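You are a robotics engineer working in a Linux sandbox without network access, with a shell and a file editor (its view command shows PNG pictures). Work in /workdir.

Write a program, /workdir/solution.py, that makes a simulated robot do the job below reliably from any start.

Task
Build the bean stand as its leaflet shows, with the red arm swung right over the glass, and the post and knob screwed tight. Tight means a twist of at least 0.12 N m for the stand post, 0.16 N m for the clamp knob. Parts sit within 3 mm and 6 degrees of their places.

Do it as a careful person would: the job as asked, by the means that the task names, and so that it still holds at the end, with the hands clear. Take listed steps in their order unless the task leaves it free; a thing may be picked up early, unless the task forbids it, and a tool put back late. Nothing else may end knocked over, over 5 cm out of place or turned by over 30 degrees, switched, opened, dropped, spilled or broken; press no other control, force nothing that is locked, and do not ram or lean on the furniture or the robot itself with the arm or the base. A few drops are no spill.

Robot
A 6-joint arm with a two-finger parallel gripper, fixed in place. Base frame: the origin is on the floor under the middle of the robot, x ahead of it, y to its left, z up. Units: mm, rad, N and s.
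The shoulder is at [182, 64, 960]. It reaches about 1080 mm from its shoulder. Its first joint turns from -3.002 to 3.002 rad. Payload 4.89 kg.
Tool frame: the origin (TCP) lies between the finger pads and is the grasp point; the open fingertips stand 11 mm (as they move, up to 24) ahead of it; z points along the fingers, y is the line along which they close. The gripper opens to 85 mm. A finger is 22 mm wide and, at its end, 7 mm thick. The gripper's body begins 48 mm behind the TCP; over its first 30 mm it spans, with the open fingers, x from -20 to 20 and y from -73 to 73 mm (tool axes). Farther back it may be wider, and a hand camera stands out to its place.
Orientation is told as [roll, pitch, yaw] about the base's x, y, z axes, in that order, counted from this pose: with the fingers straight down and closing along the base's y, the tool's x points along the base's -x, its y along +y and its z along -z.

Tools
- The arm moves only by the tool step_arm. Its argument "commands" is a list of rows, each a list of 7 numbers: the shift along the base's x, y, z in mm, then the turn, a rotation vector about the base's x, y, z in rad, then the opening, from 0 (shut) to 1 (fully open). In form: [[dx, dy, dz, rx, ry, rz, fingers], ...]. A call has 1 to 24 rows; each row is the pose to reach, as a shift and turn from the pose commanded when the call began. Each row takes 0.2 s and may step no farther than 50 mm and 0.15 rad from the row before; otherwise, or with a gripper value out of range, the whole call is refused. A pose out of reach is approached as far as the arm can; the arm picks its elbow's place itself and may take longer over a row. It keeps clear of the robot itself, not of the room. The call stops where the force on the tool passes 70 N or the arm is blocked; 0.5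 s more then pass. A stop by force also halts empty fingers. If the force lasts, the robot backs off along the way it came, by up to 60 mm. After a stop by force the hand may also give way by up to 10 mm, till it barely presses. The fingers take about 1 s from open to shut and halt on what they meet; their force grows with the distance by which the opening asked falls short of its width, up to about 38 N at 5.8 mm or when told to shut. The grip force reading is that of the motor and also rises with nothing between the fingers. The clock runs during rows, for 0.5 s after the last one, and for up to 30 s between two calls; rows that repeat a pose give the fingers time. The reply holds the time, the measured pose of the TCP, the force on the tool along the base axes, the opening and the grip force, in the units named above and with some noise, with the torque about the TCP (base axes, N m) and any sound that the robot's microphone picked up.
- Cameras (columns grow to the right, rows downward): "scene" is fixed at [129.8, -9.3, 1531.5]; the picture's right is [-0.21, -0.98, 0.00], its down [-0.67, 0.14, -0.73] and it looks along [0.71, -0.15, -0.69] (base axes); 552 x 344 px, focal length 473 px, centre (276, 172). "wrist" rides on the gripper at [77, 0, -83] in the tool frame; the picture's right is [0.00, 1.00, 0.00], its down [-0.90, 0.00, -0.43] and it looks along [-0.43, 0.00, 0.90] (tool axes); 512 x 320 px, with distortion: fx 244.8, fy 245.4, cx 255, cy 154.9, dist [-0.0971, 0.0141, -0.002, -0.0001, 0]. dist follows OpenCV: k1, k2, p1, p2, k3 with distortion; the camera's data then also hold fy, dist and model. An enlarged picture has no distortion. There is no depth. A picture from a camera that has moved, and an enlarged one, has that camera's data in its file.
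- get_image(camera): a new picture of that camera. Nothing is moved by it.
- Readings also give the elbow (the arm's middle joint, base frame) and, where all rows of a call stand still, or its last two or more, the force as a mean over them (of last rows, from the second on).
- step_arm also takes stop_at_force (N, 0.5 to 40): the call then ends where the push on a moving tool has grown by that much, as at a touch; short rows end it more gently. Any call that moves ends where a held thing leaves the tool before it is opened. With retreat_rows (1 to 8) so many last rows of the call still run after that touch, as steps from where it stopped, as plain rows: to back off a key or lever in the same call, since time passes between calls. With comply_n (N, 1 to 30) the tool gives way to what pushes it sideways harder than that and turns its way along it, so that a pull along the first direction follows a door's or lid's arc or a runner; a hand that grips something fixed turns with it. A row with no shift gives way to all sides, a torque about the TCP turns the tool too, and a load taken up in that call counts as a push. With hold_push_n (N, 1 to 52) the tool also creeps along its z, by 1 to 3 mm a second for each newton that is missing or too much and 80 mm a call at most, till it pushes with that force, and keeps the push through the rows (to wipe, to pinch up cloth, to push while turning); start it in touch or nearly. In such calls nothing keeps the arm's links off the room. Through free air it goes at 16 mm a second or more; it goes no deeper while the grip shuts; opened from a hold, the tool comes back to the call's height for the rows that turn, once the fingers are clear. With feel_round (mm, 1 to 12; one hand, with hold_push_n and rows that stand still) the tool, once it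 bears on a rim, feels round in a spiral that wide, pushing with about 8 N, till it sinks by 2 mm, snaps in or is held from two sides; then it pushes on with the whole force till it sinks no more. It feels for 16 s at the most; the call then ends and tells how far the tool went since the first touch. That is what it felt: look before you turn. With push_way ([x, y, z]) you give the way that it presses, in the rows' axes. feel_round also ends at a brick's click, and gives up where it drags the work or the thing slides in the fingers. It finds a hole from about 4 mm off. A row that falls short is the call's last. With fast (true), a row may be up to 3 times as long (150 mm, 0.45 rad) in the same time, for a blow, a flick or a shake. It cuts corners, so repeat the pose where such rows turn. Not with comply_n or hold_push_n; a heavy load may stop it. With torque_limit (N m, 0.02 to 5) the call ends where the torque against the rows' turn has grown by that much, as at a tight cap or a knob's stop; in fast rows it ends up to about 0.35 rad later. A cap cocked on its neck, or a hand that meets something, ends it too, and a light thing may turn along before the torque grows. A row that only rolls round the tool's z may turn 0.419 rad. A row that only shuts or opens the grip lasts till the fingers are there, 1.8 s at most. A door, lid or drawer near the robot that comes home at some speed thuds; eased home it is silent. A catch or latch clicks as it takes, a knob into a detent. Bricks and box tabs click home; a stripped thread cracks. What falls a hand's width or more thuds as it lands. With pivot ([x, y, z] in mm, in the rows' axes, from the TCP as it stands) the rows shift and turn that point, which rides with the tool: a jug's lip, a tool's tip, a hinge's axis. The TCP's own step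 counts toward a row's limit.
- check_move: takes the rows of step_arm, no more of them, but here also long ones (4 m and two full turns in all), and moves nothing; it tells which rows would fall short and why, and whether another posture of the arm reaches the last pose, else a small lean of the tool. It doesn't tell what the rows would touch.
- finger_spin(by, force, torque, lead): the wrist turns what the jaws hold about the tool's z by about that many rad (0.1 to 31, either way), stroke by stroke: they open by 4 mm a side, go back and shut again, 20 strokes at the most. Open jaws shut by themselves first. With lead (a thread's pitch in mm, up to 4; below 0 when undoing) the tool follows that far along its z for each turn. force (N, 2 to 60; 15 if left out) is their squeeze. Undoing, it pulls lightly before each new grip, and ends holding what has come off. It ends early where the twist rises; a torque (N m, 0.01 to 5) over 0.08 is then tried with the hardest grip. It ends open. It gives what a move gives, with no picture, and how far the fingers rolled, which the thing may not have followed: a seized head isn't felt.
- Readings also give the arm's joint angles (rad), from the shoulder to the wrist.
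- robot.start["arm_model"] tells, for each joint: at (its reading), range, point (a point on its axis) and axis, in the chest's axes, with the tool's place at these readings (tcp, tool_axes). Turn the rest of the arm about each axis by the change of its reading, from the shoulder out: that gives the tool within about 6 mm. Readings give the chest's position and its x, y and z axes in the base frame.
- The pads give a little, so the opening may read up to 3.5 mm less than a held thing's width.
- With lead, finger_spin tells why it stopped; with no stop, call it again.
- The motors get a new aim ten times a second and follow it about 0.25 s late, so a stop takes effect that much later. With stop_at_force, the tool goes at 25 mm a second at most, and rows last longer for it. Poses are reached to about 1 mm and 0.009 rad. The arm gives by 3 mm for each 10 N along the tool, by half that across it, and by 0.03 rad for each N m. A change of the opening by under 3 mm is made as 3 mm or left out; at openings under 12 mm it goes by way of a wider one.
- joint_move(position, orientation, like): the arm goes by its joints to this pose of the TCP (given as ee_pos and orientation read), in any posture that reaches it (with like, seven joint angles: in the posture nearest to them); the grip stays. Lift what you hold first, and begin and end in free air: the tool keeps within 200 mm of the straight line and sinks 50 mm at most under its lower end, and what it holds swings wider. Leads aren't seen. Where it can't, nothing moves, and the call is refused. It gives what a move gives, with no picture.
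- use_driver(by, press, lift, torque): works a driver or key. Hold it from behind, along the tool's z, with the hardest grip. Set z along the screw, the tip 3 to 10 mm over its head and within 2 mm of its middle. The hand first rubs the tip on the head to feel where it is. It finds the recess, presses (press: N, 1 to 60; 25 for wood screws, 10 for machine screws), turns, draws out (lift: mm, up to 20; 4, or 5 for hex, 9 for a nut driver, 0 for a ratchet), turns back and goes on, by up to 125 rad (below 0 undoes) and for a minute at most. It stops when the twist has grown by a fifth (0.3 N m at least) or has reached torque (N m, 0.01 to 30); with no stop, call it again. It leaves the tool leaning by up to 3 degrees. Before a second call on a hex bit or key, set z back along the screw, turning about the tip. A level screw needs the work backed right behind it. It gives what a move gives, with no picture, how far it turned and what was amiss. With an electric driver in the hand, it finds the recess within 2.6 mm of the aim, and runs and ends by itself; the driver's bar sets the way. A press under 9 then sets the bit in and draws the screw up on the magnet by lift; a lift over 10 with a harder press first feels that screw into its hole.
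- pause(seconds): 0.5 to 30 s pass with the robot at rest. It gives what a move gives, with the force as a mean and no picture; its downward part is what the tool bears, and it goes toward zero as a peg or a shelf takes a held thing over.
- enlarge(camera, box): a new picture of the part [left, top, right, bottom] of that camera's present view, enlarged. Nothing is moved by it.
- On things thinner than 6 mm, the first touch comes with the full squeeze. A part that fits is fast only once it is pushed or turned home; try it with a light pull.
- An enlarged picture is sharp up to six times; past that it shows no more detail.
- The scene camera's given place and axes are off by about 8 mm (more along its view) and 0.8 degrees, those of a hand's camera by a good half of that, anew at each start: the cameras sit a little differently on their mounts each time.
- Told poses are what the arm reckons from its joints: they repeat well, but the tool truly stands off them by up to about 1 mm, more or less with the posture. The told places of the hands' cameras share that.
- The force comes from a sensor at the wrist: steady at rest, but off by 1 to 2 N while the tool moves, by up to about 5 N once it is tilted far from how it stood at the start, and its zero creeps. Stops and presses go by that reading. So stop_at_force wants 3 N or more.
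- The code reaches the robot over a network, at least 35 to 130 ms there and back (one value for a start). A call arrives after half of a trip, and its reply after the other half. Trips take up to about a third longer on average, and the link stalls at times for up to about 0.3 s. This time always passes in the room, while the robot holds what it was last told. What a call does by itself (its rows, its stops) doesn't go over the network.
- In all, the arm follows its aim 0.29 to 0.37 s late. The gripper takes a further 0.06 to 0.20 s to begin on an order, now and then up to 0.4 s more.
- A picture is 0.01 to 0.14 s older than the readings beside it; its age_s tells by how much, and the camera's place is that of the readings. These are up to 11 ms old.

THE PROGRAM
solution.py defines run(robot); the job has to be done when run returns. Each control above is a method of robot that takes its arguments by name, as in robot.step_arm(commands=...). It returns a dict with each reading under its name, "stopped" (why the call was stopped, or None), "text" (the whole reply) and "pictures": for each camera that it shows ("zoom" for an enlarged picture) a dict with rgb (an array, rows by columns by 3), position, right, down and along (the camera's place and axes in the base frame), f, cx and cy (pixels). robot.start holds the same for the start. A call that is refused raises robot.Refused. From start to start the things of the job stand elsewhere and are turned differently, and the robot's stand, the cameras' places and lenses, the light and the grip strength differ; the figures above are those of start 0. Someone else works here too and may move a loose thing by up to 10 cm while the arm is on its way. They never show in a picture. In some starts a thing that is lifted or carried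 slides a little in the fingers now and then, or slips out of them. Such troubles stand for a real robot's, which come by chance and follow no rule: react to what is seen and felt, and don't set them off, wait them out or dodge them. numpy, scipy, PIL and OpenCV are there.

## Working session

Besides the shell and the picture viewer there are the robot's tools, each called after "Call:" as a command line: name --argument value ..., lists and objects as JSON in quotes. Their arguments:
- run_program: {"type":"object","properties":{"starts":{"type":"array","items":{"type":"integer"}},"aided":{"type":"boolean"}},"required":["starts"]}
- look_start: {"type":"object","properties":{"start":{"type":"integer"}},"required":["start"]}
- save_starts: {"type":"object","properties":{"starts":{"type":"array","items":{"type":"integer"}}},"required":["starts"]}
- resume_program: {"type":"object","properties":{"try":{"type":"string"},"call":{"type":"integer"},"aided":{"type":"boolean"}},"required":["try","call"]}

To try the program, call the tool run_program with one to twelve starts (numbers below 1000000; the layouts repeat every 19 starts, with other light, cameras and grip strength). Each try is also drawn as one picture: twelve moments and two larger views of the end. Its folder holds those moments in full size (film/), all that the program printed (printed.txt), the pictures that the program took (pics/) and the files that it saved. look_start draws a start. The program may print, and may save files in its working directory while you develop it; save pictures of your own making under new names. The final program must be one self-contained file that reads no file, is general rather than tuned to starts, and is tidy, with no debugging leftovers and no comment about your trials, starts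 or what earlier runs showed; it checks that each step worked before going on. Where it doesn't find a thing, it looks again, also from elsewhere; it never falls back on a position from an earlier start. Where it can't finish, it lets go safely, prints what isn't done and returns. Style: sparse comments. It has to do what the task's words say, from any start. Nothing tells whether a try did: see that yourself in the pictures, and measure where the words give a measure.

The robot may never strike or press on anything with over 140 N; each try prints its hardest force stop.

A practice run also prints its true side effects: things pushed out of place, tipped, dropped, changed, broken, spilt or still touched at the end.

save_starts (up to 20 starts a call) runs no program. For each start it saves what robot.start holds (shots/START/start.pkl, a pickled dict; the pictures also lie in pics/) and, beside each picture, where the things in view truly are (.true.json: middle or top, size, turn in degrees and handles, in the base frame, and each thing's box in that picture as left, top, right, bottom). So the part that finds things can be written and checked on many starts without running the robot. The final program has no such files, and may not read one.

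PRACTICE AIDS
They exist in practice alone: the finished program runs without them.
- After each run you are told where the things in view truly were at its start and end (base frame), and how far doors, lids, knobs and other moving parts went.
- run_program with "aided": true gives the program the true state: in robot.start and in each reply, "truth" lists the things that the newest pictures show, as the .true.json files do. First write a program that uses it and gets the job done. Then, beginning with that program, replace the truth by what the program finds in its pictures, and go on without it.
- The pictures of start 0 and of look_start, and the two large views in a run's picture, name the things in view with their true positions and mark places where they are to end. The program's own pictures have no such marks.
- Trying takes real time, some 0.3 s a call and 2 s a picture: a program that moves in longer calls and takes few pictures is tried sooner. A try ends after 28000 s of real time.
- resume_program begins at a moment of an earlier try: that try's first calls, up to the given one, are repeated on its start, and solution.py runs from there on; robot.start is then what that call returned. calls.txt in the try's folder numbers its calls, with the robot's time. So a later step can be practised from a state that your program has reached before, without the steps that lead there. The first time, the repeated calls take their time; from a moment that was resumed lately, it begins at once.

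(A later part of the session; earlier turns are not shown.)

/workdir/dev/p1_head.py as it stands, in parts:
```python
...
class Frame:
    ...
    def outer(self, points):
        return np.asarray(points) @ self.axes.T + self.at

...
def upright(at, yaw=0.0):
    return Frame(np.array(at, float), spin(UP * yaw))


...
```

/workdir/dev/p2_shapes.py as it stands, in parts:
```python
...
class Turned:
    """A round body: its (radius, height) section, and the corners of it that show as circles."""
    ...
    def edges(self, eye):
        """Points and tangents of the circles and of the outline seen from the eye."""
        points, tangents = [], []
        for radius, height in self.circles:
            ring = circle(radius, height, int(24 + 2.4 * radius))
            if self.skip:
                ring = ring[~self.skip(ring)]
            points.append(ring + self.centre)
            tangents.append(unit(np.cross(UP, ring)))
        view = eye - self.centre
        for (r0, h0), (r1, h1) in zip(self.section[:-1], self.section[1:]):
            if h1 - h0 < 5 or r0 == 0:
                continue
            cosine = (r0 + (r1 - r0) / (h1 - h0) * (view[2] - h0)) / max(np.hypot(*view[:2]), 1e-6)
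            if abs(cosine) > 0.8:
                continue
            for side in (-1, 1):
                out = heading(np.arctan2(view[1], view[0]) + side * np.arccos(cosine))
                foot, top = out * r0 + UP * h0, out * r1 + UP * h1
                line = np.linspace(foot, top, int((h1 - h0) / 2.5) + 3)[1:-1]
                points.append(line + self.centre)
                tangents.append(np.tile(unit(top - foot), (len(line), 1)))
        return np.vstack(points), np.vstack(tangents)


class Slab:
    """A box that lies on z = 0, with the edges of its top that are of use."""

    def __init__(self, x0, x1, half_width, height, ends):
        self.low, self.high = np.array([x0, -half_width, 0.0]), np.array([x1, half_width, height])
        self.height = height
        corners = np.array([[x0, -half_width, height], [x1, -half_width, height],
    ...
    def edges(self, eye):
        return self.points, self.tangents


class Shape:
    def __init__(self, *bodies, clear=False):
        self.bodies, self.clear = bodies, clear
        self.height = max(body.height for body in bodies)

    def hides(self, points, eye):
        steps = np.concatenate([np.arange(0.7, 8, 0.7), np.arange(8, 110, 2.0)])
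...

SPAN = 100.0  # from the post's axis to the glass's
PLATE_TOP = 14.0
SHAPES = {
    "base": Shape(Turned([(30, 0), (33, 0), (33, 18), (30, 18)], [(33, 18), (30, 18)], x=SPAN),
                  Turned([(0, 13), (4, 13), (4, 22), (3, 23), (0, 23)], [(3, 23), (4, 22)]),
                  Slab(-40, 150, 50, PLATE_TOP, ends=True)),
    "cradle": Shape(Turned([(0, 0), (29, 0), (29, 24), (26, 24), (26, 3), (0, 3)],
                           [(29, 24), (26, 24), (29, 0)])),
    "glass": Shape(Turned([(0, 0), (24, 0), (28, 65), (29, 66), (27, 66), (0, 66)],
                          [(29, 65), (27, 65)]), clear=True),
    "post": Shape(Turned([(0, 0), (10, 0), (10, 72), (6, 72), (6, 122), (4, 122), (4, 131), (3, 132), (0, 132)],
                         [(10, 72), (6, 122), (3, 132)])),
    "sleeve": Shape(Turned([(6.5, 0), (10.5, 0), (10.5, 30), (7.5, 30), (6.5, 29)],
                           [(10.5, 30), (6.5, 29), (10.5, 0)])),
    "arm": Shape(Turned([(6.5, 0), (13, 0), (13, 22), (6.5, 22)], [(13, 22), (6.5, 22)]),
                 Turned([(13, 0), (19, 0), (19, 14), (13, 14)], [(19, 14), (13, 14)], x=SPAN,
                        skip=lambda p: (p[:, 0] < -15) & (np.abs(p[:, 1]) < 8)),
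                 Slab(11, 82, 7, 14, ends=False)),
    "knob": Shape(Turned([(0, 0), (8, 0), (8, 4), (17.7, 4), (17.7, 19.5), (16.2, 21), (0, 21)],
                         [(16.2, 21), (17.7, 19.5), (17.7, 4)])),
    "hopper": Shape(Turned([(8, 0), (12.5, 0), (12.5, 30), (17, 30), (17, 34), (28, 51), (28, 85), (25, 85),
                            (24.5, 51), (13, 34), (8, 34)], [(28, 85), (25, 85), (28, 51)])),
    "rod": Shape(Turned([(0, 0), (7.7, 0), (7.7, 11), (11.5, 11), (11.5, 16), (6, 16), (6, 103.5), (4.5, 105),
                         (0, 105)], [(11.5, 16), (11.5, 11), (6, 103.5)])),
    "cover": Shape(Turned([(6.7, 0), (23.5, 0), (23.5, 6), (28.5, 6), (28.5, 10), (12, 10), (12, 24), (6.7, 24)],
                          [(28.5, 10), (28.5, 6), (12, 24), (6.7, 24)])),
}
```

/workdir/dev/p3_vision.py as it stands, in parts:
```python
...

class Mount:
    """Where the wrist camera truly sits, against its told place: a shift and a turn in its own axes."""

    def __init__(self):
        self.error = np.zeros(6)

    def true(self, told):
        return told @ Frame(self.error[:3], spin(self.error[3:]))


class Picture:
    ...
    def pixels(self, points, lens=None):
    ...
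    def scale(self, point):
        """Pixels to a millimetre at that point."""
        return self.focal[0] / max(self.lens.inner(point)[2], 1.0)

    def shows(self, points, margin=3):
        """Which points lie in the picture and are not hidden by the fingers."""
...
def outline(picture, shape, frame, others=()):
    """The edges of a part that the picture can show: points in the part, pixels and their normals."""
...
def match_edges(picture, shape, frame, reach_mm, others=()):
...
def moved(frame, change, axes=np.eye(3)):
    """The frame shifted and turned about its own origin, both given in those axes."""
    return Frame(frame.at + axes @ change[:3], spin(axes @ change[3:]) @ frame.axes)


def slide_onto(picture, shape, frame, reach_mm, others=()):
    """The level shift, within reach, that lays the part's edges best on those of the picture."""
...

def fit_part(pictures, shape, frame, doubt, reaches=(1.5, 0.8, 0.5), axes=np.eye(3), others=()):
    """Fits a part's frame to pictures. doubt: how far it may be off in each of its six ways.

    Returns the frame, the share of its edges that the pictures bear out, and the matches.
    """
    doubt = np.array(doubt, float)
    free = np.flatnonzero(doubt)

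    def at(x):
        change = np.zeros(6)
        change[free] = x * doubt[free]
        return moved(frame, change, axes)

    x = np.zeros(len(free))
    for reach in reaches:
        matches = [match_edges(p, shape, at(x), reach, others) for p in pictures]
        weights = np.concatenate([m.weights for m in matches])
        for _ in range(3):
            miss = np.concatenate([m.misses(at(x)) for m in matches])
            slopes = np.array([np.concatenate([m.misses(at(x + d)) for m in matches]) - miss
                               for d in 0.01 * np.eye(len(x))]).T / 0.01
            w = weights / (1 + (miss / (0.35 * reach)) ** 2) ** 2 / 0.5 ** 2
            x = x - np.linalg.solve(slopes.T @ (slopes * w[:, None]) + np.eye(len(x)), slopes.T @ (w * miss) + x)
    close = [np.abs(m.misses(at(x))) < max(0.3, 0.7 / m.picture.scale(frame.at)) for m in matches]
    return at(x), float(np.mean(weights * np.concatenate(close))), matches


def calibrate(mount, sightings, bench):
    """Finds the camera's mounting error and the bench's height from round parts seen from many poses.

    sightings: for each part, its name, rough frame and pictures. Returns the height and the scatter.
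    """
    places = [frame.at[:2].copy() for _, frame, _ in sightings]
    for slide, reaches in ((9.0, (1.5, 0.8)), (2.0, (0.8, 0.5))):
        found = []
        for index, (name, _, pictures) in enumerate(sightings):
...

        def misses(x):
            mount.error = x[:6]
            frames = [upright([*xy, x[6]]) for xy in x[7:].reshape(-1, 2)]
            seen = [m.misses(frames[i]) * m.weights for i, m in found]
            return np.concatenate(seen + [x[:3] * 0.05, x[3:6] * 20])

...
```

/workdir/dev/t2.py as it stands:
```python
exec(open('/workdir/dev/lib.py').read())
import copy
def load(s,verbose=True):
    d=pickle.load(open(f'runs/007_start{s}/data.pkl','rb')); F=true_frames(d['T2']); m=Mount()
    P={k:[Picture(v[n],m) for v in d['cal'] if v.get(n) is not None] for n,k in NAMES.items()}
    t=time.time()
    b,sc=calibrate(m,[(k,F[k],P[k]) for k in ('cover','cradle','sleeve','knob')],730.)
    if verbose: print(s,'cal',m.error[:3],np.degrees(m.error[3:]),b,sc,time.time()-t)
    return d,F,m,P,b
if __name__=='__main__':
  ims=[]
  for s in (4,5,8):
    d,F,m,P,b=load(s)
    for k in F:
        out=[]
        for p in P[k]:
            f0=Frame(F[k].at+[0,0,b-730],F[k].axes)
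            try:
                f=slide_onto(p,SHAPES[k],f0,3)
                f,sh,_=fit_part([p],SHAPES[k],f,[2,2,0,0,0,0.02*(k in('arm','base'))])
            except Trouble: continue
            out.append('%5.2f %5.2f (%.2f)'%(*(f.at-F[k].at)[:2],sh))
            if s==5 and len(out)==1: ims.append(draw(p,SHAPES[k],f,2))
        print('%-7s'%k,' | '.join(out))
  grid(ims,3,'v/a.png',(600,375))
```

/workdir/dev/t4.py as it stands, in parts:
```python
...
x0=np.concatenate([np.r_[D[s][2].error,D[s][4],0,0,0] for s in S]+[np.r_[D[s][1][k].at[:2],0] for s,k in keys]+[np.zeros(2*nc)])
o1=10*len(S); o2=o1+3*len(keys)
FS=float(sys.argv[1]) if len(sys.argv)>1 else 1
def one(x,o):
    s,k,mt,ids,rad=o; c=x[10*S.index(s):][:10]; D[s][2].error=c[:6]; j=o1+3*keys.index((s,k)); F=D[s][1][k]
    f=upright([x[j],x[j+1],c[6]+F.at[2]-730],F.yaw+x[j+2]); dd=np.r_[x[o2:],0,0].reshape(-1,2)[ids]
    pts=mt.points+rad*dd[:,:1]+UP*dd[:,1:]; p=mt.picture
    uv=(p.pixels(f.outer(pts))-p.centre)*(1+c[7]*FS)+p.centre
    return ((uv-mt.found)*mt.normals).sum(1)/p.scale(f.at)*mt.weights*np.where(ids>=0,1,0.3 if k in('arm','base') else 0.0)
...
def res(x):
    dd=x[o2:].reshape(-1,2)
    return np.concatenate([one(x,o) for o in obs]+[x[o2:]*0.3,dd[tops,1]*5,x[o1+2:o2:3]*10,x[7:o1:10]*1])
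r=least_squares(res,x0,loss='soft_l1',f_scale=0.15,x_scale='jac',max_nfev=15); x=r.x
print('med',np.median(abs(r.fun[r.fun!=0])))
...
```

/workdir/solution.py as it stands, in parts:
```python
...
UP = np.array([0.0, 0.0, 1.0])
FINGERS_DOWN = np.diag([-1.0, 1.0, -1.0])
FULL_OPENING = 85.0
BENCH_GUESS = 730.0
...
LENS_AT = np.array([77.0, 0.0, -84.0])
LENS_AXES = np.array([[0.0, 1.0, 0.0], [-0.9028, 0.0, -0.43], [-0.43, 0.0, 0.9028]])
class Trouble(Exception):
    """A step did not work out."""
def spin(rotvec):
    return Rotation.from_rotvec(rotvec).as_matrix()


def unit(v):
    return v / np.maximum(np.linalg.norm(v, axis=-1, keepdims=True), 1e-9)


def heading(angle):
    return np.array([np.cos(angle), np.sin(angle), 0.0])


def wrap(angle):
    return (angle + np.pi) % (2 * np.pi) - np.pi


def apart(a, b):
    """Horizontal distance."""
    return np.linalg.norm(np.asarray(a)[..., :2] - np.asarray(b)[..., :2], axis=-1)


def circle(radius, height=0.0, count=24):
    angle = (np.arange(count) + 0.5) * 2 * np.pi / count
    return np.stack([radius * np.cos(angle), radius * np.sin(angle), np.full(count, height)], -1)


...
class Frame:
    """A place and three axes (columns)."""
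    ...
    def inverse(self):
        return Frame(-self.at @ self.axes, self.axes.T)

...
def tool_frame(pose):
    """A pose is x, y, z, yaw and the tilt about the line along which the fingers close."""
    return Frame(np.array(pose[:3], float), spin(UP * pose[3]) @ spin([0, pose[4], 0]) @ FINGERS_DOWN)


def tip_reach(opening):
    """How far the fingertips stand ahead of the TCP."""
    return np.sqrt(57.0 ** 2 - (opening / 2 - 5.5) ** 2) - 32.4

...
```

```bash
cd /workdir; python3 - <<'E'
s=open('dev/p3_vision.py').read()
a=s.index("def fit_part"); b=s.index("def calibrate")
s=s[:a]+'''def robust_solve(misses, x, weights, softness, rounds):
    """Gauss-Newton that discounts misses beyond the softness; x is in units of its own doubt."""
    for _ in range(rounds):
        miss = misses(x)
        slopes = np.array([misses(x + d) - miss for d in 0.01 * np.eye(len(x))]).T / 0.01
        w = weights / (1 + (miss / softness) ** 2) ** 2 / EDGE_NOISE ** 2
        x = x - np.linalg.solve(slopes.T @ (slopes * w[:, None]) + np.eye(len(x)), slopes.T @ (w * miss) + x)
    return x


def fit_part(pictures, shape, frame, doubt, reaches=(1.5, 0.8, 0.5), axes=np.eye(3), others=()):
    """Fits a part's frame to pictures. doubt: how far it may be off in each of its six ways.

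    Returns the frame, the share of its edges that the pictures bear out, and the matches.
    """
    doubt = np.array(doubt, float)
    free = np.flatnonzero(doubt)

    def at(x):
        change = np.zeros(6)
        change[free] = x * doubt[free]
        return moved(frame, change, axes)

    x = np.zeros(len(free))
    for reach in reaches:
        matches = [match_edges(p, shape, at(x), reach, others) for p in pictures]
        weights = np.concatenate([m.weights for m in matches])
        x = robust_solve(lambda y: np.concatenate([m.misses(at(y)) for m in matches]), x, weights, 0.6 * reach, 3)
    close = [np.abs(m.misses(at(x))) < max(0.3, 0.7 / m.picture.scale(frame.at)) for m in matches]
    return at(x), float(np.mean(weights * np.concatenate(close))), matches


'''+s[b:]
a=s.index("        def misses(x):\n            mount.error")
s=s[:a]+'''        doubt = np.array([5.0] * 3 + [0.01] * 3 + [10.0] * (1 + 2 * len(places)))
        start = np.concatenate([np.zeros(6), [bench], *places])

        def misses(x):
            values = start + x * doubt
            mount.error = values[:6]
            frames = [upright([*xy, values[6]]) for xy in values[7:].reshape(-1, 2)]
            return np.concatenate([match.misses(frames[index]) for index, match in found])

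        x = np.concatenate([mount.error, np.zeros(len(doubt) - 6)]) / doubt
        weights = np.concatenate([match.weights for _, match in found])
        for softness in (slide * 2, slide / 2, 1.0, 0.6):
            x = robust_solve(misses, x, weights, softness, 2)
        scatter = float(np.median(np.abs(misses(x))[weights > 0.5]))
        values = start + x * doubt
        bench, places = values[6], list(values[7:].reshape(-1, 2))
    return bench, scatter

'''
s=s.replace("class Mount:","EDGE_NOISE = 0.5\n\n\nclass Mount:")
open('dev/p3_vision.py','w').write(s)
s=open('dev/t4.py').read()
s=s.replace("r=least_squares(res,x0,loss='soft_l1',f_scale=0.15,x_scale='jac',max_nfev=15); x=r.x","""x=x0.copy()
for soft in (2,1,0.5,0.4,0.3,0.3):
    r0=res(x); J=np.array([res(x+d)-r0 for d in 1e-4*np.eye(len(x))]).T/1e-4; w=1/(1+(r0/soft)**2)
    x=x-np.linalg.solve(J.T@(J*w[:,None])+1e-6*np.eye(len(x)),J.T@(w*r0))
class r: fun=res(x)""")
open('dev/t4.py','w').write(s)
E
time python3 dev/t4.py; python3 dev/t4.py 0 | head -7
```

```text
med 0.12370854266939962
4 [ 2.59 -0.09 -3.65] [-0.61 -0.3   0.26] 730.4207734739034 f%% -0.6142474488040937
    arm -0.1 1.1 base 0.0 0.6 cover -0.2 0.7 cradle -0.1 0.7 hopper 0.5 1.0 knob -0.2 1.0 post 0.8 0.7 rod 0.7 0.7 sleeve 0.4 1.1
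5 [ 3.33 -3.32  3.63] [-0.   -0.29  0.  ] 730.3037525234747 f%% -0.11692972744617806
    arm -0.3 -1.9 base -0.7 -1.5 cover -0.0 -1.6 cradle -0.1 -1.8 glass -0.8 -1.3 hopper -0.3 -1.2 knob -0.7 -1.7 post -0.1 -1.4 rod -0.2 -1.5 sleeve -0.2 -1.0
8 [-3.05  2.18 11.63] [ 0.3  -0.15 -0.16] 730.8192727485844 f%% -0.6644559234844895
    arm 0.7 -1.3 base 0.9 -0.7 cover 0.4 -0.9 cradle 4.1 -1.0 glass 0.3 -0.7 knob 1.0 -0.5 rod 2.0 -1.4 sleeve 1.0 -0.8
base 0 (33, 18) -> [33.25 18.77]
base 0 (30, 18) -> [29.91 17.88]
base 1 (3, 23) -> [ 2.9  23.53]
base 1 (4, 22) -> [ 3.76 22.38]
cradle 0 (29, 24) -> [28.91 24.26]
cradle 0 (26, 24) -> [25.57 23.65]
cradle 0 (29, 0) -> [28.71  0.77]
sleeve 0 (10.5, 30) -> [10.9  30.27]
sleeve 0 (6.5, 29) -> [ 6.43 29.38]
sleeve 0 (10.5, 0) -> [10.91  0.68]
arm 0 (13, 22) -> [12.91 22.26]
arm 0 (6.5, 22) -> [ 6.35 22.3 ]
arm 1 (19, 14) -> [18.91 14.33]
arm 1 (13, 14) -> [13.06 13.31]
hopper 0 (28, 85) -> [27.91 85.02]
hopper 0 (25, 85) -> [24.68 84.95]
hopper 0 (28, 51) -> [28.06 50.43]
rod 0 (11.5, 16) -> [11.44 16.19]
rod 0 (11.5, 11) -> [11.21 12.21]
rod 0 (6, 103.5) -> [  5.98 103.14]
cover 0 (28.5, 10) -> [28.39 10.46]
cover 0 (28.5, 6) -> [28.23  6.55]
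cover 0 (12, 24) -> [11.74 24.05]
cover 0 (6.7, 24) -> [ 6.83 24.36]
post 0 (10, 72) -> [ 9.87 70.83]
post 0 (6, 122) -> [  5.96 119.69]
post 0 (3, 132) -> [  2.9  131.95]
knob 0 (16.2, 21) -> [15.7  21.61]
knob 0 (17.7, 19.5) -> [17.45 19.67]
knob 0 (17.7, 4) -> [17.76  4.56]
glass 0 (29, 65) -> [29.01 65.93]
glass 0 (27, 65) -> [26.57 65.79]
med 0.12560195286457046
4 [ 2.72 -0.59 -5.97] [-0.68 -0.32  0.26] 730.3911912643604 f%% 0.0
    arm -0.1 1.1 base 0.1 0.6 cover -0.2 0.7 cradle 0.1 0.7 hopper 0.0 1.1 knob -0.3 0.9 post 0.5 1.0 rod 0.5 1.1 sleeve 0.4 1.1
5 [ 3.36 -3.35  3.16] [-0.01 -0.29 -0.  ] 730.3246860080822 f%% 0.0
    arm -0.3 -1.9 base -0.7 -1.5 cover 0.0 -1.6 cradle -0.1 -1.9 glass -0.7 -1.3 hopper -0.3 -1.1 knob -0.7 -1.7 post -0.2 -1.4 rod -0.2 -1.5 sleeve -0.3 -1.0
8 [-3.    1.65  9.47] [ 0.21 -0.16 -0.15] 730.7226500822899 f%% 0.0
    arm 0.7 -1.3 base 1.0 -0.6 cover 0.4 -0.8 cradle 4.0 -1.0 glass 0.4 -0.8 knob 1.0 -0.4 rod 1.8 -1.1 sleeve 1.0 -0.7
real	0m21.829s
user	0m23.457s
sys	0m0.885s
```

```bash
cd /workdir; python3 - <<'E'
s=open('dev/p2_shapes.py').read()
s=s.replace("(6, 122), (4, 122)","(6, 120), (4, 121)").replace("(6, 122)","(6, 120)").replace("(10, 72)","(10, 71)").replace("(6, 72)","(6, 71)")
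s=s.replace("10.5,","10.85,")
s=s.replace("(33, 18)","(33.2, 18.5)").replace("(33, 0)","(33.2, 0)").replace("(30, 18)","(29.9, 17.6)")
s=s.replace("(26, 24)","(25.6, 23.4)").replace("(13, 14)","(13.1, 13)").replace("(16.2, 21)","(15.8, 21.3)").replace("(0, 21)","(0, 21.3)")
s=s.replace("(29, 65), (27, 65)","(29, 65.5), (26.7, 65.5)")
open('dev/p2_shapes.py','w').write(s)
s=open('dev/t4.py').read()
s=s.replace("o1=10*len(S);","views=sorted({(o[0],tuple(o[2].picture.told.at.round(-1))) for o in obs}); nv=len(views); x0=np.r_[x0[:-2*nc],np.zeros(6*nv),x0[-2*nc:]]\no1=10*len(S);")
s=s.replace("o2=o1+3*len(keys)","ov=o1+3*len(keys); o2=ov+6*nv")
s=s.replace("uv=(p.pixels(f.outer(pts))","vv=x[ov+6*views.index((s,tuple(p.told.at.round(-1)))):][:6]; uv=(p.pixels(f.outer(pts),moved(p.lens,vv))")
s=s.replace("x[o1+2:o2:3]*10","x[o1+2:ov:3]*10,(x[ov:o2].reshape(-1,6)*[.3,.3,.3,150,150,150]).ravel()")
s+="\nfor i,v in enumerate(views[:12]): print(v[0],x[ov+6*i:][:3],x[ov+6*i+3:][:3]*1000)\n"
open('dev/t4.py','w').write(s)
E
time python3 dev/t4.py 0
```

```text
med 0.08686109098028089
4 [ 2.35 -1.33 -1.18] [-0.57 -0.28  0.35] 726.5268641154786 f%% 0.0
    arm -0.5 0.7 base -0.5 -0.2 cover -0.9 0.1 cradle -1.4 0.1 glass 3.0 0.0 hopper -0.3 0.6 knob -0.9 0.6 post 0.2 0.5 rod 0.3 0.5 sleeve -0.2 0.5
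5 [ 3.51 -4.05  4.99] [-0.04 -0.31  0.11] 731.7301836150506 f%% 0.0
    arm -0.5 -2.0 base -0.5 -1.6 cover -0.4 -1.5 cradle -0.4 -2.0 glass -1.0 -1.5 hopper -0.1 -1.0 knob -0.8 -1.5 post -0.2 -1.2 rod -0.1 -1.3 sleeve -0.2 -0.8
8 [-3.09  2.75  8.22] [ 0.27 -0.13 -0.4 ] 732.8754224030722 f%% 0.0
    arm -0.3 -1.0 base -0.5 -0.0 cover 0.2 -0.5 cradle 2.0 -0.0 glass -0.0 0.2 knob 0.3 -0.5 rod -0.1 -1.0 sleeve -0.3 -1.0
base 0 (33.2, 18.5) -> [33.34 18.96]
base 0 (29.9, 17.6) -> [29.93 17.68]
base 1 (3, 23) -> [ 2.89 23.45]
base 1 (4, 22) -> [ 3.71 22.26]
cradle 0 (29, 24) -> [28.9  24.14]
cradle 0 (25.6, 23.4) -> [25.49 23.4 ]
cradle 0 (29, 0) -> [28.75  0.79]
glass 0 (29, 65.5) -> [28.87 65.54]
glass 0 (26.7, 65.5) -> [26.43 65.29]
sleeve 0 (10.85, 30) -> [10.93 30.32]
sleeve 0 (6.5, 29) -> [ 6.43 29.43]
sleeve 0 (10.85, 0) -> [10.95  0.82]
arm 0 (13, 22) -> [12.91 22.12]
arm 0 (6.5, 22) -> [ 6.36 22.16]
arm 1 (19, 14) -> [18.91 14.18]
arm 1 (13.1, 13) -> [13.07 13.17]
hopper 0 (28, 85) -> [27.91 85.15]
hopper 0 (25, 85) -> [24.58 84.94]
hopper 0 (28, 51) -> [28.05 50.52]
rod 0 (11.5, 16) -> [11.45 15.88]
rod 0 (11.5, 11) -> [11.26 12.  ]
rod 0 (6, 103.5) -> [  6.   103.31]
cover 0 (28.5, 10) -> [28.4  10.28]
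cover 0 (28.5, 6) -> [28.28  6.48]
cover 0 (12, 24) -> [11.74 24.02]
cover 0 (6.7, 24) -> [ 6.84 24.25]
post 0 (10, 71) -> [ 9.87 70.91]
post 0 (6, 120) -> [  6.02 119.9 ]
post 0 (3, 132) -> [  2.94 132.4 ]
knob 0 (15.8, 21.3) -> [15.7  21.55]
knob 0 (17.7, 19.5) -> [17.49 19.49]
knob 0 (17.7, 4) -> [17.78  4.56]
4 [-2.62  0.41  0.82] [-4.5   0.12  0.25]
4 [-1.33 -0.03  0.72] [-1.11 -0.33  0.1 ]
4 [-0.13 -0.81  0.63] [-0.92  1.59  0.93]
4 [0.12 0.44 0.79] [-1.84 -2.28 -1.01]
4 [-0.34 -0.31  1.25] [ 0.77  0.23 -0.77]
4 [0.47 0.23 0.76] [-2.82  1.08  0.2 ]
5 [-0.72  0.28  2.85] [-0.2   0.37 -0.43]
5 [-0.59 -0.05  3.44] [ 0.24 -0.11 -0.12]
5 [ 0.04 -0.47  3.24] [0.13 0.3  0.15]
5 [-0.03  0.12  3.37] [-0.4  -0.93  0.33]
5 [-0.05 -0.01  3.43] [ 1.38  0.08 -0.26]
5 [0.39 0.05 3.07] [-0.19  0.86  0.66]
real	0m41.229s
user	0m41.840s
sys	0m1.690s
```

```bash
cd /workdir; python3 - <<'E'
s=open('dev/p2_shapes.py').read()
a=s.index("SPAN = 100.0")
s=s[:a]+'''SPAN = 100.0  # from the post's axis to the glass's
PLATE_TOP = 14.0
SHAPES = {
    "base": Shape(Turned([(29.9, 0), (33.3, 0), (33.3, 18.7), (31, 18.7), (29.9, 17.6)],
                         [(33.3, 18.7), (29.9, 17.6)], x=SPAN),
                  Turned([(0, 13), (3.9, 13), (3.9, 22.1), (3, 23.2), (0, 23.2)], [(3, 23.2), (3.9, 22.1)]),
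                  Slab(-40, 150, 50, PLATE_TOP, ends=True)),
    "cradle": Shape(Turned([(0, 0), (28.9, 0), (28.9, 24), (26.3, 24), (25.55, 23.3), (25.55, 3), (0, 3)],
                           [(28.9, 24), (25.55, 23.3), (28.8, 0.6)])),
    "glass": Shape(Turned([(0, 0), (24, 0), (27.7, 64), (28.9, 65.4), (28, 66), (0, 66)],
                          [(28.9, 65.4), (26.5, 65.3)]), clear=True),
    "post": Shape(Turned([(0, 0), (9.95, 0), (9.95, 70.8), (6, 70.8), (6, 119.8), (3.9, 121), (3.9, 131), (3, 132.2),
                          (0, 132.2)], [(9.95, 0), (9.95, 70.8), (6, 119.8), (3, 132.2)])),
    "sleeve": Shape(Turned([(6.45, 0), (10.9, 0), (10.9, 30), (7.3, 30), (6.45, 29.2)],
                           [(10.9, 30), (6.45, 29.2), (10.9, 0.4)])),
    "arm": Shape(Turned([(6.4, 0), (12.95, 0), (12.95, 22), (6.4, 22)], [(12.95, 22), (6.4, 22)]),
                 Turned([(13.1, 0), (18.95, 0), (18.95, 14), (14.1, 14), (13.1, 13)], [(18.95, 14), (13.1, 13)],
                        x=SPAN, skip=lambda p: (p[:, 0] < -15) & (np.abs(p[:, 1]) < 8)),
                 Slab(11, 82, 7, 14, ends=False)),
    "knob": Shape(Turned([(0, 0), (8, 0), (8, 4.3), (17.7, 4.3), (17.7, 19.4), (15.7, 21.3), (0, 21.3)],
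                         [(15.7, 21.3), (17.6, 19.4), (17.7, 4.3)])),
    "hopper": Shape(Turned([(8, 0), (12.5, 0), (12.5, 30), (17, 30), (17, 34), (28, 50.4), (28, 85), (24.6, 85),
                            (24.6, 51), (13, 34), (8, 34)], [(27.95, 85), (24.6, 84.8), (28, 50.4)])),
    "rod": Shape(Turned([(0, 0), (7.7, 0), (7.7, 11.8), (11.5, 11.8), (11.5, 15.8), (6, 15.8), (6, 103.3), (4.3, 105),
                         (0, 105)], [(11.5, 15.8), (11.4, 11.8), (6, 103.3), (4.3, 105)])),
    "cover": Shape(Turned([(6.85, 0), (23.5, 0), (23.5, 6.2), (28.45, 6.2), (28.45, 10.1), (11.8, 10.1), (11.8, 24),
                           (6.85, 24)], [(28.45, 10.1), (28.4, 6.2), (11.8, 24), (6.85, 24)])),
}

'''
s=s.replace('''        return np.vstack(points), np.vstack(tangents)

''','''        return np.vstack(points), np.vstack(tangents)

    def cover(self):
        """Points that span the body from above."""
        rings = [circle(r, self.section[self.section[:, 0] >= r - 1e-6, 1].max(), int(8 + 3 * r))
                 for r in np.linspace(0, self.radius, int(self.radius / 2) + 2)]
        return np.vstack(rings) + self.centre

''',1)
s=s.replace('''        return self.points, self.tangents
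''','''        return self.points, self.tangents

    def cover(self):
        x, y = np.meshgrid(*(np.arange(self.low[i], self.high[i] + 0.1, 2.0) for i in (0, 1)))
        return np.stack([x.ravel(), y.ravel(), np.full(x.size, self.height)], -1)
''',1)
s=s.replace('''        self.height = max(body.height for body in bodies)
''','''        self.height = max(body.height for body in bodies)
        self.cover = np.vstack([body.cover() for body in bodies])
''',1)
open('dev/p2_shapes.py','w').write(s)
E
cat > dev/p5_motion.py <<'E'

# ---------------------------------------------------------------- the arm and the room

class Linkage:
    """The arm's reach, from its model."""

    def __init__(self, start):
        model = start["arm_model"]
        point = np.array(model["point"]) + start["chest position"]
        axis = np.array(model["axis"])
        tcp = np.array(model["tcp"]) + start["chest position"]

        def gap(i, j):
            return np.linalg.norm(np.cross(point[j] - point[i], axis[i]))

        self.pivot = np.array([*point[0][:2], point[1][2]])
        self.length = gap(1, 3) + gap(3, 4)
        self.sideways = (point[6] - point[0]) @ axis[1]
        self.wrist = abs((point[6] - point[4]) @ axis[5])
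        self.hand = abs((tcp - point[5]) @ axis[6])
        self.roll_limit = min(np.abs(model["range"][6]))

    def bearing(self, point):
        """The first joint's angle with the wrist over that point."""
        out = np.asarray(point)[:2] - self.pivot[:2]
        return np.arctan2(out[1], out[0]) - np.arcsin(min(self.sideways / np.hypot(*out), 1.0))

    def spare(self, pose):
        """The length left before the elbow is straight; below zero the pose is not to be had."""
        tool = tool_frame(pose)
        centre = tool.outer([0, 0, -self.hand])
        bearing = self.bearing(centre)
        across = heading(bearing + np.pi / 2)
        link = unit(np.cross(across, tool.axes[:, 2]))
        out = centre + self.wrist * link - self.pivot
        stretch = np.linalg.norm(out - (out @ across) * across)
        roll = np.arctan2(np.cross(across, tool.axes[:, 1]) @ tool.axes[:, 2], across @ tool.axes[:, 1])
        roll = bearing - pose[3] + wrap(roll - bearing + pose[3])
        if abs(roll) > self.roll_limit - 0.1 or stretch < 0.4 * self.length:
            return -1.0
        return self.length - 3.0 - stretch


def hand_points(opening):
    """Points on the outside of the gripper, its camera and the wrist, in tool axes."""
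    half, tip = opening / 2, tip_reach(opening)
    boxes = [(-20, 20, 0, 72, -100, -60), (-20, 20, 0, 45, -60, -48), (-20, 20, half, min(half + 42, 75), -60, tip - 55),
             (-16, 16, half, half + 31, tip - 55, tip - 38), (-11, 11, half, half + 14, tip - 38, tip - 7),
             (-11, 11, half, half + 7, tip - 7, tip), (64, 104, 0, 23, -122, -85), (38, 64, 0, 15, -130, -108),
             (-58, -34, 0, 19, -125, -84)]
    points = [circle(radius, z) for radius, z in ((38, -100), (40, -140), (42, -180), (60, -200), (60, -290))]
    for box in boxes:
        ticks = [np.linspace(a, b, int((b - a) / 9) + 2) for a, b in np.reshape(box, (3, 2))]
        block = np.stack(np.meshgrid(*ticks, indexing="ij"), -1)
        outer = np.ones(block.shape[:3], bool)
        outer[1:-1, 1:-1, :-1] = False
        points += [block[outer], block[outer] * [1, -1, 1]]
    return np.vstack(points)


class Relief:
    """The height of whatever stands on the bench, grown by several margins."""

    CELL, CORNER, CELLS = 2.0, np.array([100.0, -800.0]), (600, 800)
    MARGINS = (0, 3, 6, 10, 15, 22)

    def __init__(self, tops, bench):
        self.bench = bench
        height = np.full(self.CELLS, -1e3, np.float32)
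        np.maximum.at(height, self.cells(tops), tops[:, 2])
        self.grown = []
        for margin in self.MARGINS:
            size = 2 * int(np.ceil(margin / self.CELL)) + 3
            disc = cv2.getStructuringElement(cv2.MORPH_ELLIPSE, (size, size))
            self.grown.append(np.maximum(cv2.dilate(height, disc) + 0.7 * margin, bench + 1))

    def cells(self, points):
        index = np.round((points[:, :2] - self.CORNER) / self.CELL).astype(int)
        return tuple(np.clip(index, 0, np.array(self.CELLS) - 1).T)

    def clearance(self, points):
        """The widest margin that all the points keep; below zero, they would strike something."""
        cells = self.cells(points)
        room = -1
        for margin, grown in zip(self.MARGINS, self.grown):
            if np.any(points[:, 2] < grown[cells]):
                break
            room = margin
        return room

    def rise(self, points):
        """How far the points have to be raised to keep the widest margin."""
        return float(np.max(np.maximum(self.grown[-1][self.cells(points)], self.bench + 12) - points[:, 2]))


class Hand:
    """Moves the tool through absolute poses, and keeps track of the pose that was commanded."""

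    def __init__(self, robot):
        self.robot, self.linkage = robot, Linkage(robot.start)
        self.reading = robot.start
        self.order = self.opening / FULL_OPENING
        self.pose = np.zeros(5)
        self.adopt()

    @property
    def opening(self):
        return min(float(self.reading["grip_width"]), FULL_OPENING)

    @property
    def measured(self):
        turn = Rotation.from_euler("xyz", self.reading["orientation"]).as_matrix()
        return Frame(np.array(self.reading["ee_pos"], float), turn @ FINGERS_DOWN)

    def adopt(self):
        """Takes the measured pose for the commanded one."""
        self.aim = self.measured
        _, tilt, yaw = self.reading["orientation"]
        joints = self.reading["joint angles"]
        near = joints[0] - joints[-1]
        self.pose = np.array([*self.aim.at, near + wrap(yaw - near), tilt])

    def follow(self, poses, **options):
        """Runs through the poses, one to a row. Returns whether the last was reached unhindered."""
        for first in range(0, len(poses), 22):
            part = poses[first:first + 22]
            rows = []
            for pose in part:
                frame = tool_frame(pose)
                turn = Rotation.from_matrix(frame.axes @ self.aim.axes.T).as_rotvec()
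                rows.append([*map(float, frame.at - self.aim.at), *map(float, turn), float(self.order)])
            self.reading = self.robot.step_arm(commands=rows, **options)
            self.pose, self.aim = np.array(part[-1]), tool_frame(part[-1])
            text = self.reading["text"]
            if self.reading["stopped"] or "stopped in row" in text or "out of reach" in text:
                self.adopt()
                return False
        return True

    def line(self, start, end, step):
        """Poses from start to end, eased at both ends and at most step mm apart."""
        way = np.asarray(end, float) - start
        rows = max(np.linalg.norm(way[:3]) / step, np.hypot(*way[3:]) / 0.125)
        count = int(np.ceil(rows + 1.5)) if rows > 1 else 1
        pace = np.minimum(np.minimum(np.arange(1, count + 1), np.arange(count, 0, -1)) / 2, 1.0)
        pace = pace if pace.sum() >= rows else np.ones(count)
        return list(start + np.outer(np.cumsum(pace) / pace.sum(), way))

    def go(self, *stops, step=40.0, **options):
        poses = [self.pose]
        for stop in stops:
            poses += self.line(poses[-1], stop, step)
        return self.follow(poses[1:] + poses[-1:], **options)

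    def raised(self, height):
        return self.pose + [0, 0, height, 0, 0]

    def grip(self, opening):
        self.order = float(np.clip(opening / FULL_OPENING, 0, 1))
        self.follow([self.pose] * 3)

E
cat > dev/p7_job.py <<'E'

# ---------------------------------------------------------------- the job

@dataclass
class Grasp:
    width: float   # between the pads
    tips: float    # height of the fingertips over the part's foot
    depth: float   # from the fingertips to the middle of the contact
    x: float = 0.0  # along the part


GRASPS = {
    "cradle": Grasp(58, 8.5, 8), "glass": Grasp(57, 47, 18), "post": Grasp(12, 82, 18),
    "sleeve": Grasp(21.5, 8, 11), "arm": Grasp(14, 3.5, 5, x=42), "knob": Grasp(35.7, 5, 7),
    "hopper": Grasp(56, 58, 13), "rod": Grasp(12, 76, 14), "cover": Grasp(23.5, 12.5, 5.5),
}


@dataclass
class Seat:
    on: str        # the part that takes it
    x: float       # where along that part
    height: float  # of its foot over that part's foot, when home
    entry: float   # how far above home it first meets anything
    twist: float = 0.0


SEATS = {
    "cradle": Seat("base", SPAN, 14.0, 5), "glass": Seat("cradle", 0, 3.0, 21),
    "post": Seat("base", 0, 14.0, 9.5, twist=0.12), "sleeve": Seat("post", 0, 70.8, 62),
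    "arm": Seat("post", 0, 100.8, 32), "knob": Seat("post", 0, 122.8, 9.5, twist=0.16),
    "hopper": Seat("arm", SPAN, -16.0, 30), "rod": Seat("hopper", 0, 22.0, 63), "cover": Seat("hopper", 0, 78.8, 49),
}
THREAD_PITCH = 1.25


def in_hand(name, tilt, flip=False):
    """A part's frame in the tool's, when it is taken upright with the tool tilted so."""
    grasp = GRASPS[name]
    height = grasp.tips + grasp.depth * np.cos(tilt) + 8 * abs(np.sin(tilt))
    axes = tool_frame([0, 0, 0, 0, tilt]).axes.T @ spin(UP * np.pi * flip)
    contact = np.array([0, 0, tip_reach(grasp.width) - grasp.depth])
    return Frame(contact - axes @ [grasp.x, 0, height], axes)


def pose_for(hold, foot, yaw):
    """The pose that stands a held part upright with its foot at that point."""
    axis = FINGERS_DOWN @ hold.axes[:, 2]
    pose = np.array([0, 0, 0, yaw, -np.arctan2(axis[0], axis[2])])
    pose[:3] = foot - tool_frame(pose).outer(hold.at)
    return pose


class Job:
    def __init__(self, robot):
        self.robot, self.hand, self.mount = robot, Hand(robot), Mount()
        self.linkage = self.hand.linkage
        self.lens_data = robot.start["pictures"]["wrist"]
        self.bench = BENCH_GUESS
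        self.frames = {}
        self.fixtures = np.empty((0, 3))
        self.held, self.hold = None, None
        self.done = []

    # ---- looking

    def view(self):
        data = self.robot.get_image(camera="wrist")["pictures"]["wrist"]
        return Picture(data, self.mount, self.hand.opening)

    def expected_view(self, tool, opening):
        """The picture's geometry with the tool at that frame."""
        lens = tool @ Frame(LENS_AT, LENS_AXES.T)
        data = dict(self.lens_data, position=lens.at, right=lens.axes[:, 0], down=lens.axes[:, 1],
                    along=lens.axes[:, 2])
        return Picture(data, self.mount, opening)

    def close_up(self, points, margin=5.0):
        """An enlarged picture that takes in these points."""
        whole = self.expected_view(self.hand.measured, self.hand.opening)
        uv = np.clip(whole.pixels(points), 0, whole.size)
        half = (uv.max(0) - uv.min(0)) / 2 + margin * whole.scale(points.mean(0)) + 2
        half = whole.size / 2 * np.clip((2 * half / whole.size).max(), 1 / 6, 0.98)
        middle = np.clip((uv.max(0) + uv.min(0)) / 2, half + 1, whole.size - half - 1)
        box = [int(v) for v in (*(middle - half), *(middle + half))]
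        data = self.robot.enlarge(camera="wrist", box=box)["pictures"]["zoom"]
        return Picture(data, self.mount, self.hand.opening)

    def picture_of(self, shape, frame, margin=5.0):
        whole = self.expected_view(self.hand.measured, self.hand.opening)
        points = outline(whole, shape, frame)[0]
        if len(points) < 12:
            raise Trouble("the part is out of view")
        return self.close_up(frame.outer(points), margin)

    def screens(self, name, tool):
        """The other parts that may hide some of this one."""
        near = [(SHAPES[other], frame) for other, frame in self.frames.items()
                if other not in (name, self.held) and not SHAPES[other].clear
                and name in self.frames and apart(frame.at, self.frames[name].at) < 200]
        if self.held not in (None, name):
            near.append((SHAPES[self.held], tool @ self.hold))
        return near

    def measure(self, name, slide=4.0, loose=False, shape=None):
        """Fits a standing part in an enlarged picture; loose frees its height and lean too."""
        shape, frame = shape or SHAPES[name], self.frames[name]
        picture = self.picture_of(shape, frame, slide + 3)
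        others = self.screens(name, picture.tool)
        frame = slide_onto(picture, shape, frame, slide, others)
        turn = 0.03 if name in ("base", "arm") else 0
        doubt = [2, 2, 2, 0.03, 0.03, turn] if loose else [2, 2, 0, 0, 0, turn]
        frame, share, _ = fit_part([picture], shape, frame, doubt, others=others)
        note("measure", name, picture, shape, frame, share, others)
        if share < 0.3:
            raise Trouble(f"the {name} is not where it was expected")
        return frame

    def measure_hold(self):
        """Sees how the held part sits in the fingers."""
        shape = SHAPES[self.held]
        picture = self.picture_of(shape, self.hand.measured @ self.hold, 8.0)
        tool = picture.tool
        frame, share, _ = fit_part([picture], shape, tool @ self.hold, [2, 0.4, 2, 0.004, 0.04, 0.004],
                                   (2.5, 1.5, 0.8, 0.5), tool.axes)
        hold = tool.inverse() @ frame
        note("hold", self.held, picture, shape, frame, share, (), hold.at - self.hold.at,
             np.degrees(Rotation.from_matrix(hold.axes @ self.hold.axes.T).as_rotvec()))
        if share < 0.3:
            raise Trouble(f"the {self.held} is not seen in the fingers")
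        self.hold = hold
        return tool

    # ---- planning

    def relief(self, without=()):
        tops = [frame.outer(SHAPES[name].cover) for name, frame in self.frames.items()
                if name not in without and name != self.held]
        return Relief(np.vstack([self.fixtures, *tops]), self.bench)

    def travel(self, goal):
        """Goes to a pose over everything on the way, but no higher than that needs."""
        relief = self.relief()
        points = hand_points(self.hand.opening)
        if self.held:
            points = np.vstack([points, self.hold.outer(SHAPES[self.held].cover[::5] * [1, 1, 0])])
        start = self.hand.pose
        for tuck in (0, 40, 80, 140, 200):
            stops = [start, goal]
            if tuck:
                inner = [self.tucked(pose, tuck) for pose in stops]
                stops = [start, *inner, goal]
            way = np.vstack([np.linspace(a, b, int(apart(a, b) / 12 + abs(a[3] - b[3]) / 0.1) + 2)
                             for a, b in zip(stops[:-1], stops[1:])])
            height = max(start[2], goal[2], *(pose[2] + relief.rise(tool_frame(pose).outer(points)) for pose in way))
            way[:, 2] = height
            if min(self.linkage.spare(pose) for pose in way) > 0:
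                break
        else:
            raise Trouble("no way within reach")
        stops = [np.array([*pose[:2], height, *pose[3:]]) for pose in stops]
        if not self.hand.go(*stops, goal, step=32.0 if self.held else 48.0):
            raise Trouble("stopped on the way: " + self.hand.reading["text"].splitlines()[-1])

    def tucked(self, pose, by):
        """The pose drawn in toward the robot, if it lies far out."""
        out = pose[:2] - self.linkage.pivot[:2]
        radius = min(np.linalg.norm(out), self.linkage.length + 50 - by)
        return np.array([*(self.linkage.pivot[:2] + unit(out) * radius), *pose[2:]])

    def choose_yaw(self, relief, hold, foot, opening, rise, yaws=None, sweep=(0.0,), sight=None):
        """The best yaw for having a part, held so, at that foot: its cost and itself."""
        points = hand_points(opening)
        bearing = self.linkage.bearing(foot)
        if yaws is None:
            yaws = bearing + np.arange(-22, 23) * 0.13
        else:
            yaws = [bearing + wrap(yaw - bearing) for yaw in yaws]
        best = (np.inf, None)
        for yaw in yaws:
            poses = [pose_for(hold, foot, yaw + turn) for turn in sweep]
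            spare = min(self.linkage.spare(pose + [0, 0, up, 0, 0]) for pose in poses for up in (0, rise))
            if spare < 0:
                continue
            room = min(relief.clearance(tool_frame(pose).outer(points)) for pose in poses)
            if room < 0:
                continue
            cost = 60 / (room + 2) + 40 / (spare + 4) + 0.5 * abs(yaw - bearing)
            if cost < best[0] and sight is not None:
                eye = tool_frame(poses[0] + [0, 0, rise, 0, 0]).outer(LENS_AT)
                cost += 3 * (relief.rise(np.linspace(sight, eye, 30)[8:]) > 15)
            best = min(best, (cost, yaw), key=lambda choice: choice[0])
        return best

    def home(self, name):
        """The frame at which a part is to end."""
        seat = SEATS[name]
        under = self.frames[seat.on]
        foot = under.outer([seat.x, 0, seat.height])
        toward = self.frames["cradle"].at - foot
        return upright(foot, np.arctan2(toward[1], toward[0]) if name == "arm" else 0.0)

    def look_height(self, name):
        grasp = GRASPS[name]
        return SHAPES[name].height - grasp.tips + 45

    def choose_place(self, name, hold):
        seat, home = SEATS[name], self.home(name)
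        yaws = [home.yaw - (tool_frame(pose_for(hold, home.at, 0.0)) @ hold).yaw] if name == "arm" else None
        sweep = (0.0, -0.9, 0.9) if seat.twist else (0.0,)
        relief = self.relief([name, *self.done, "base"] if name == "arm" else [name, seat.on, "base", "rod", "post"])
        return self.choose_yaw(relief, hold, home.at, GRASPS[name].width + 14, seat.entry + 25, yaws, sweep)

    def choose_grasp(self, name):
        """The hold and the yaw for taking a part, such that it can be put in as it is held."""
        frame, grasp = self.frames[name], GRASPS[name]
        relief = self.relief([name])
        best = (np.inf, None, None)
        for tilt in (0.0,) if SEATS[name].twist else (0.0, 0.15, -0.15, 0.3, -0.3, 0.42, -0.42, 0.52, 0.62, 0.72):
            for flip in (False, True) if name == "arm" else (False,):
                cost = 12 * abs(tilt) + 2 * (name == "arm" and flip)
                if cost + 5 > best[0]:
                    continue
                hold = in_hand(name, tilt, flip)
                yaws = [frame.yaw - np.pi * flip] if name == "arm" else None
                taking, yaw = self.choose_yaw(relief, hold, frame.at, min(grasp.width + 22, FULL_OPENING),
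                                              self.look_height(name), yaws,
                                              sight=frame.at + UP * SHAPES[name].height)
                if yaw is not None:
                    cost += taking + self.choose_place(name, hold)[0]
                    best = min(best, (cost, hold, yaw), key=lambda choice: choice[0])
        if best[1] is None:
            raise Trouble(f"no way to take the {name}")
        return best[1:]

    # ---- handling

    def pick(self, name):
        hand, grasp = self.hand, GRASPS[name]
        hold, yaw = self.choose_grasp(name)
        hand.grip(min(grasp.width + 22, FULL_OPENING))
        above = [0, 0, self.look_height(name), 0, 0]
        self.travel(pose_for(hold, self.frames[name].at, yaw) + above)
        before = self.frames[name]
        self.frames[name] = self.measure(name, 6.0)
        yaw += wrap(self.frames[name].yaw - before.yaw)
        goal = pose_for(hold, self.frames[name].at, yaw)
        hand.go(goal + above, goal + [0, 0, above[2] - 35, 0, 0])
        if not hand.go(goal, stop_at_force=6):
            raise Trouble(f"the fingers met something on the way down to the {name}")
        self.frames[name] = self.measure(name, 2.0)
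        log("at grasp", name, hand.measured.inner(self.frames[name].at) - hold.at, hand.measured.at - goal[:3], goal[3:])
        hand.adopt()
        hand.go(pose_for(hold, self.frames[name].at, yaw))
        hand.grip(0)
        log("gripped", hand.measured.inner(self.frames[name].at) - hold.at, hand.opening, hand.reading["gripper_force"], hand.reading.get("mean force"))
        if abs(hand.opening - grasp.width + 0.8) > 3:
            raise Trouble(f"the fingers missed the {name}")
        self.held, self.hold = name, hold
        self.measure_hold()
        hand.go(hand.raised(38 if name in ("post", "rod", "hopper") else 15), step=15)

    def bring(self, name):
        """Brings the held part to just over its seat."""
        hand, seat = self.hand, SEATS[name]
        yaw = self.choose_place(name, self.hold)[1]
        if yaw is None:
            raise Trouble(f"no way to put the {name} in as it is held")
        goal = pose_for(self.hold, self.home(name).at + UP * (seat.entry + 22), yaw)
        aside = np.array([*heading(yaw) * (SHAPES[name].bodies[0].radius + 15), 0, 0])
        aside = next((aside * k for k in (1, 0.6, 0.3) if self.linkage.spare(goal + aside * k) > 0), aside * 0)
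        self.travel(goal + aside)
        self.frames[seat.on] = self.measure(seat.on, 4.0)
        self.measure_hold()
        home = self.home(name)
        if name == "arm":
            yaw += wrap(home.yaw - (tool_frame(pose_for(self.hold, home.at, yaw)) @ self.hold).yaw)
        goal = pose_for(self.hold, home.at + UP * (seat.entry + 4), yaw)
        hand.go(goal + [0, 0, 18, 0, 0], goal, step=20)
        for _ in range(2):
            tool = self.measure_hold()
            part = tool @ self.hold
            log("over seat", name, part.at - home.at, np.degrees(part.axes[:2, 2]))
            change = pose_for(self.hold, home.at + UP * (seat.entry + 4), yaw) - goal
            hand.go(hand.pose + [*(home.at - part.at)[:2], 0, 0, 0])
        return home

    def insert(self, name):
        hand, seat = self.hand, SEATS[name]
        home = self.bring(name)
        hand.go(hand.raised(-(seat.entry + 4) - 4), step=4, stop_at_force=9)
        part = hand.measured @ self.hold
        log("inserted", name, part.at - home.at, hand.reading["contact_force"], hand.reading.get("mean force"), hand.reading["stopped"])
        if seat.twist:
            for _ in range(5):
                hand.reading = self.robot.finger_spin(by=20, force=30, torque=seat.twist * 1.6, lead=THREAD_PITCH)
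                hand.adopt()
                log(hand.reading["text"], (hand.measured @ self.hold).at - home.at)
                if hand.reading["stopped"] or "twist" in hand.reading["text"]:
                    break
        hand.grip(GRASPS[name].width + 14)
        self.held = None
        self.frames[name] = home
        self.done.append(name)
        hand.go(hand.raised(self.look_height(name) - 15 + 25 * (name in ("sleeve", "cover"))), step=20)
        frame = self.measure(name, 3.0, loose=True)
        log("placed", name, frame.at - home.at, np.degrees(frame.axes[:2, 2]), np.degrees(wrap(frame.yaw - home.yaw)))
        self.frames[name] = upright([*frame.at[:2], home.at[2]], frame.yaw)

    def calibrate_camera(self):
        """Looks at a few round parts from many sides to learn how the camera sits."""
        names = sorted(("cover", "cradle", "knob", "sleeve"), key=lambda n: apart(self.frames[n].at, self.linkage.pivot))
        name = next(n for n in names if n in ("cover", "cradle"))
        target = self.frames[name].at
        bearing = self.linkage.bearing(target)
        pictures = {n: [] for n in names}
        for yaw, tilt, distance, back in [(0, 0, 330, 0.1), (0, -0.35, 260, 0.0), (-1.5, 0, 230, 0), (-1.5, 0.45, 330, 0),
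                                          (0, 0.45, 230, 0), (0, 0, 170, 0), (1.5, 0, 330, 0.1), (1.5, 0.45, 230, 0),
                                          (2.8, 0, 230, 0), (2.8, 0.45, 330, 0)]:
            pose = np.array([0, 0, 0, bearing + yaw, tilt])
            sight = unit(LENS_AXES[2] - back * LENS_AXES[1])
            pose[:3] = target - tool_frame(pose).outer(LENS_AT + distance * sight)
            if self.linkage.spare(pose) < 5 or self.relief().clearance(tool_frame(pose).outer(hand_points(85))) < 22:
                continue
            try:
                self.travel(pose)
            except Trouble as trouble:
                log(trouble)
                continue
            whole = self.expected_view(self.hand.measured, self.hand.opening)
            seen = [n for n in names if whole.shows(self.frames[n].outer(circle(36, 15))).all()]
            for n in sorted(seen, key=lambda n: (n != name, len(pictures[n])))[:2]:
                pictures[n].append(self.picture_of(SHAPES[n], self.frames[n], 12))
        sightings = [(n, self.frames[n], pictures[n]) for n in names if len(pictures[n]) > 1]
        bench, scatter = calibrate(self.mount, sightings, self.bench)
        log("calibrated", self.mount.error[:3], np.degrees(self.mount.error[3:]), bench, scatter, [(n, len(p)) for n, _, p in sightings])
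        for frame in self.frames.values():
            frame.at[2] += bench - self.bench
        self.bench = bench

E
cat > dev/debug.py <<'E'

import pickle, time, traceback
np.set_printoptions(precision=2, suppress=True, linewidth=200)
_N = [0]
def log(*a):
    print(*[round(float(x), 2) if isinstance(x, (float, np.floating)) else x for x in a])
def note(kind, name, pic, shape, frame, share, others, *more):
    _N[0] += 1
    log(f"  [{_N[0]}]", kind, name, frame.at, share, *more)
    im = cv2.resize((255 * (pic.rgb / 255) ** 0.8).astype('u1'), None, fx=1.5, fy=1.5, interpolation=cv2.INTER_CUBIC)
    for u in outline(pic, shape, frame, others)[1]:
        cv2.circle(im, tuple(np.round(((u + .5) * 1.5 - .5) * 16).astype(int)), 16, (0, 255, 0), -1, cv2.LINE_AA, 4)
    cv2.putText(im, f"{_N[0]} {kind} {name} {share:.2f}", (5, 25), 0, 0.9, (255, 0, 255), 2)
    cv2.imwrite(f"n{_N[0]:03d}_{kind}_{name}.jpg", im[..., ::-1])
NAMES={'stand base':'base','glass cradle':'cradle','measuring glass':'glass','spacer sleeve':'sleeve','swing arm':'arm','bean hopper':'hopper','stopper rod':'rod','hopper cover':'cover','stand post':'post','clamp knob':'knob'}
def true_frames(T):
    out={}
    for t in T:
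        k=NAMES.get(t['name'])
        if not k: continue
        yaw=np.radians(t['yaw']); p=np.array([*t['centre'][:2],t['foot_top_z'][0]])
        if k=='base': p=p-55*heading(yaw)
        if k=='arm': p=p-53*heading(yaw)
        out[k]=upright(p,yaw)
    return out
E
cat > dev/aided_main.py <<'E'
def run(robot):
    job = Job(robot)
    job.frames = true_frames(robot.start['truth'])
    P, Q = job.frames['post'].at, job.frames['rod'].at
    v = unit((Q - P) * [1, 1, 0]); u = np.cross(v, UP); O = P * [1, 1, 0] + UP * 730
    pts = [O + u * a + v * (250 + h * 0.55) + UP * h for a in np.arange(-46, 380, 4) for h in np.arange(0, 266, 4)]
    pts += [O + u * a + v * b + UP * 35 for a in np.arange(-25, 26, 3) for b in np.arange(-30, 160, 3)]
    job.fixtures = np.array(pts)
    job.hand.go([*job.hand.pose[:2], 1060, 0, 0])
    job.calibrate_camera()
    for name in SEATS:
        job.pick(name)
        job.insert(name)
    job.hand.go(job.hand.raised(20))
E
cat dev/p[0-9]_*.py dev/debug.py dev/aided_main.py > solution.py; python3 -c "import solution"
```

```text
(no output)
```

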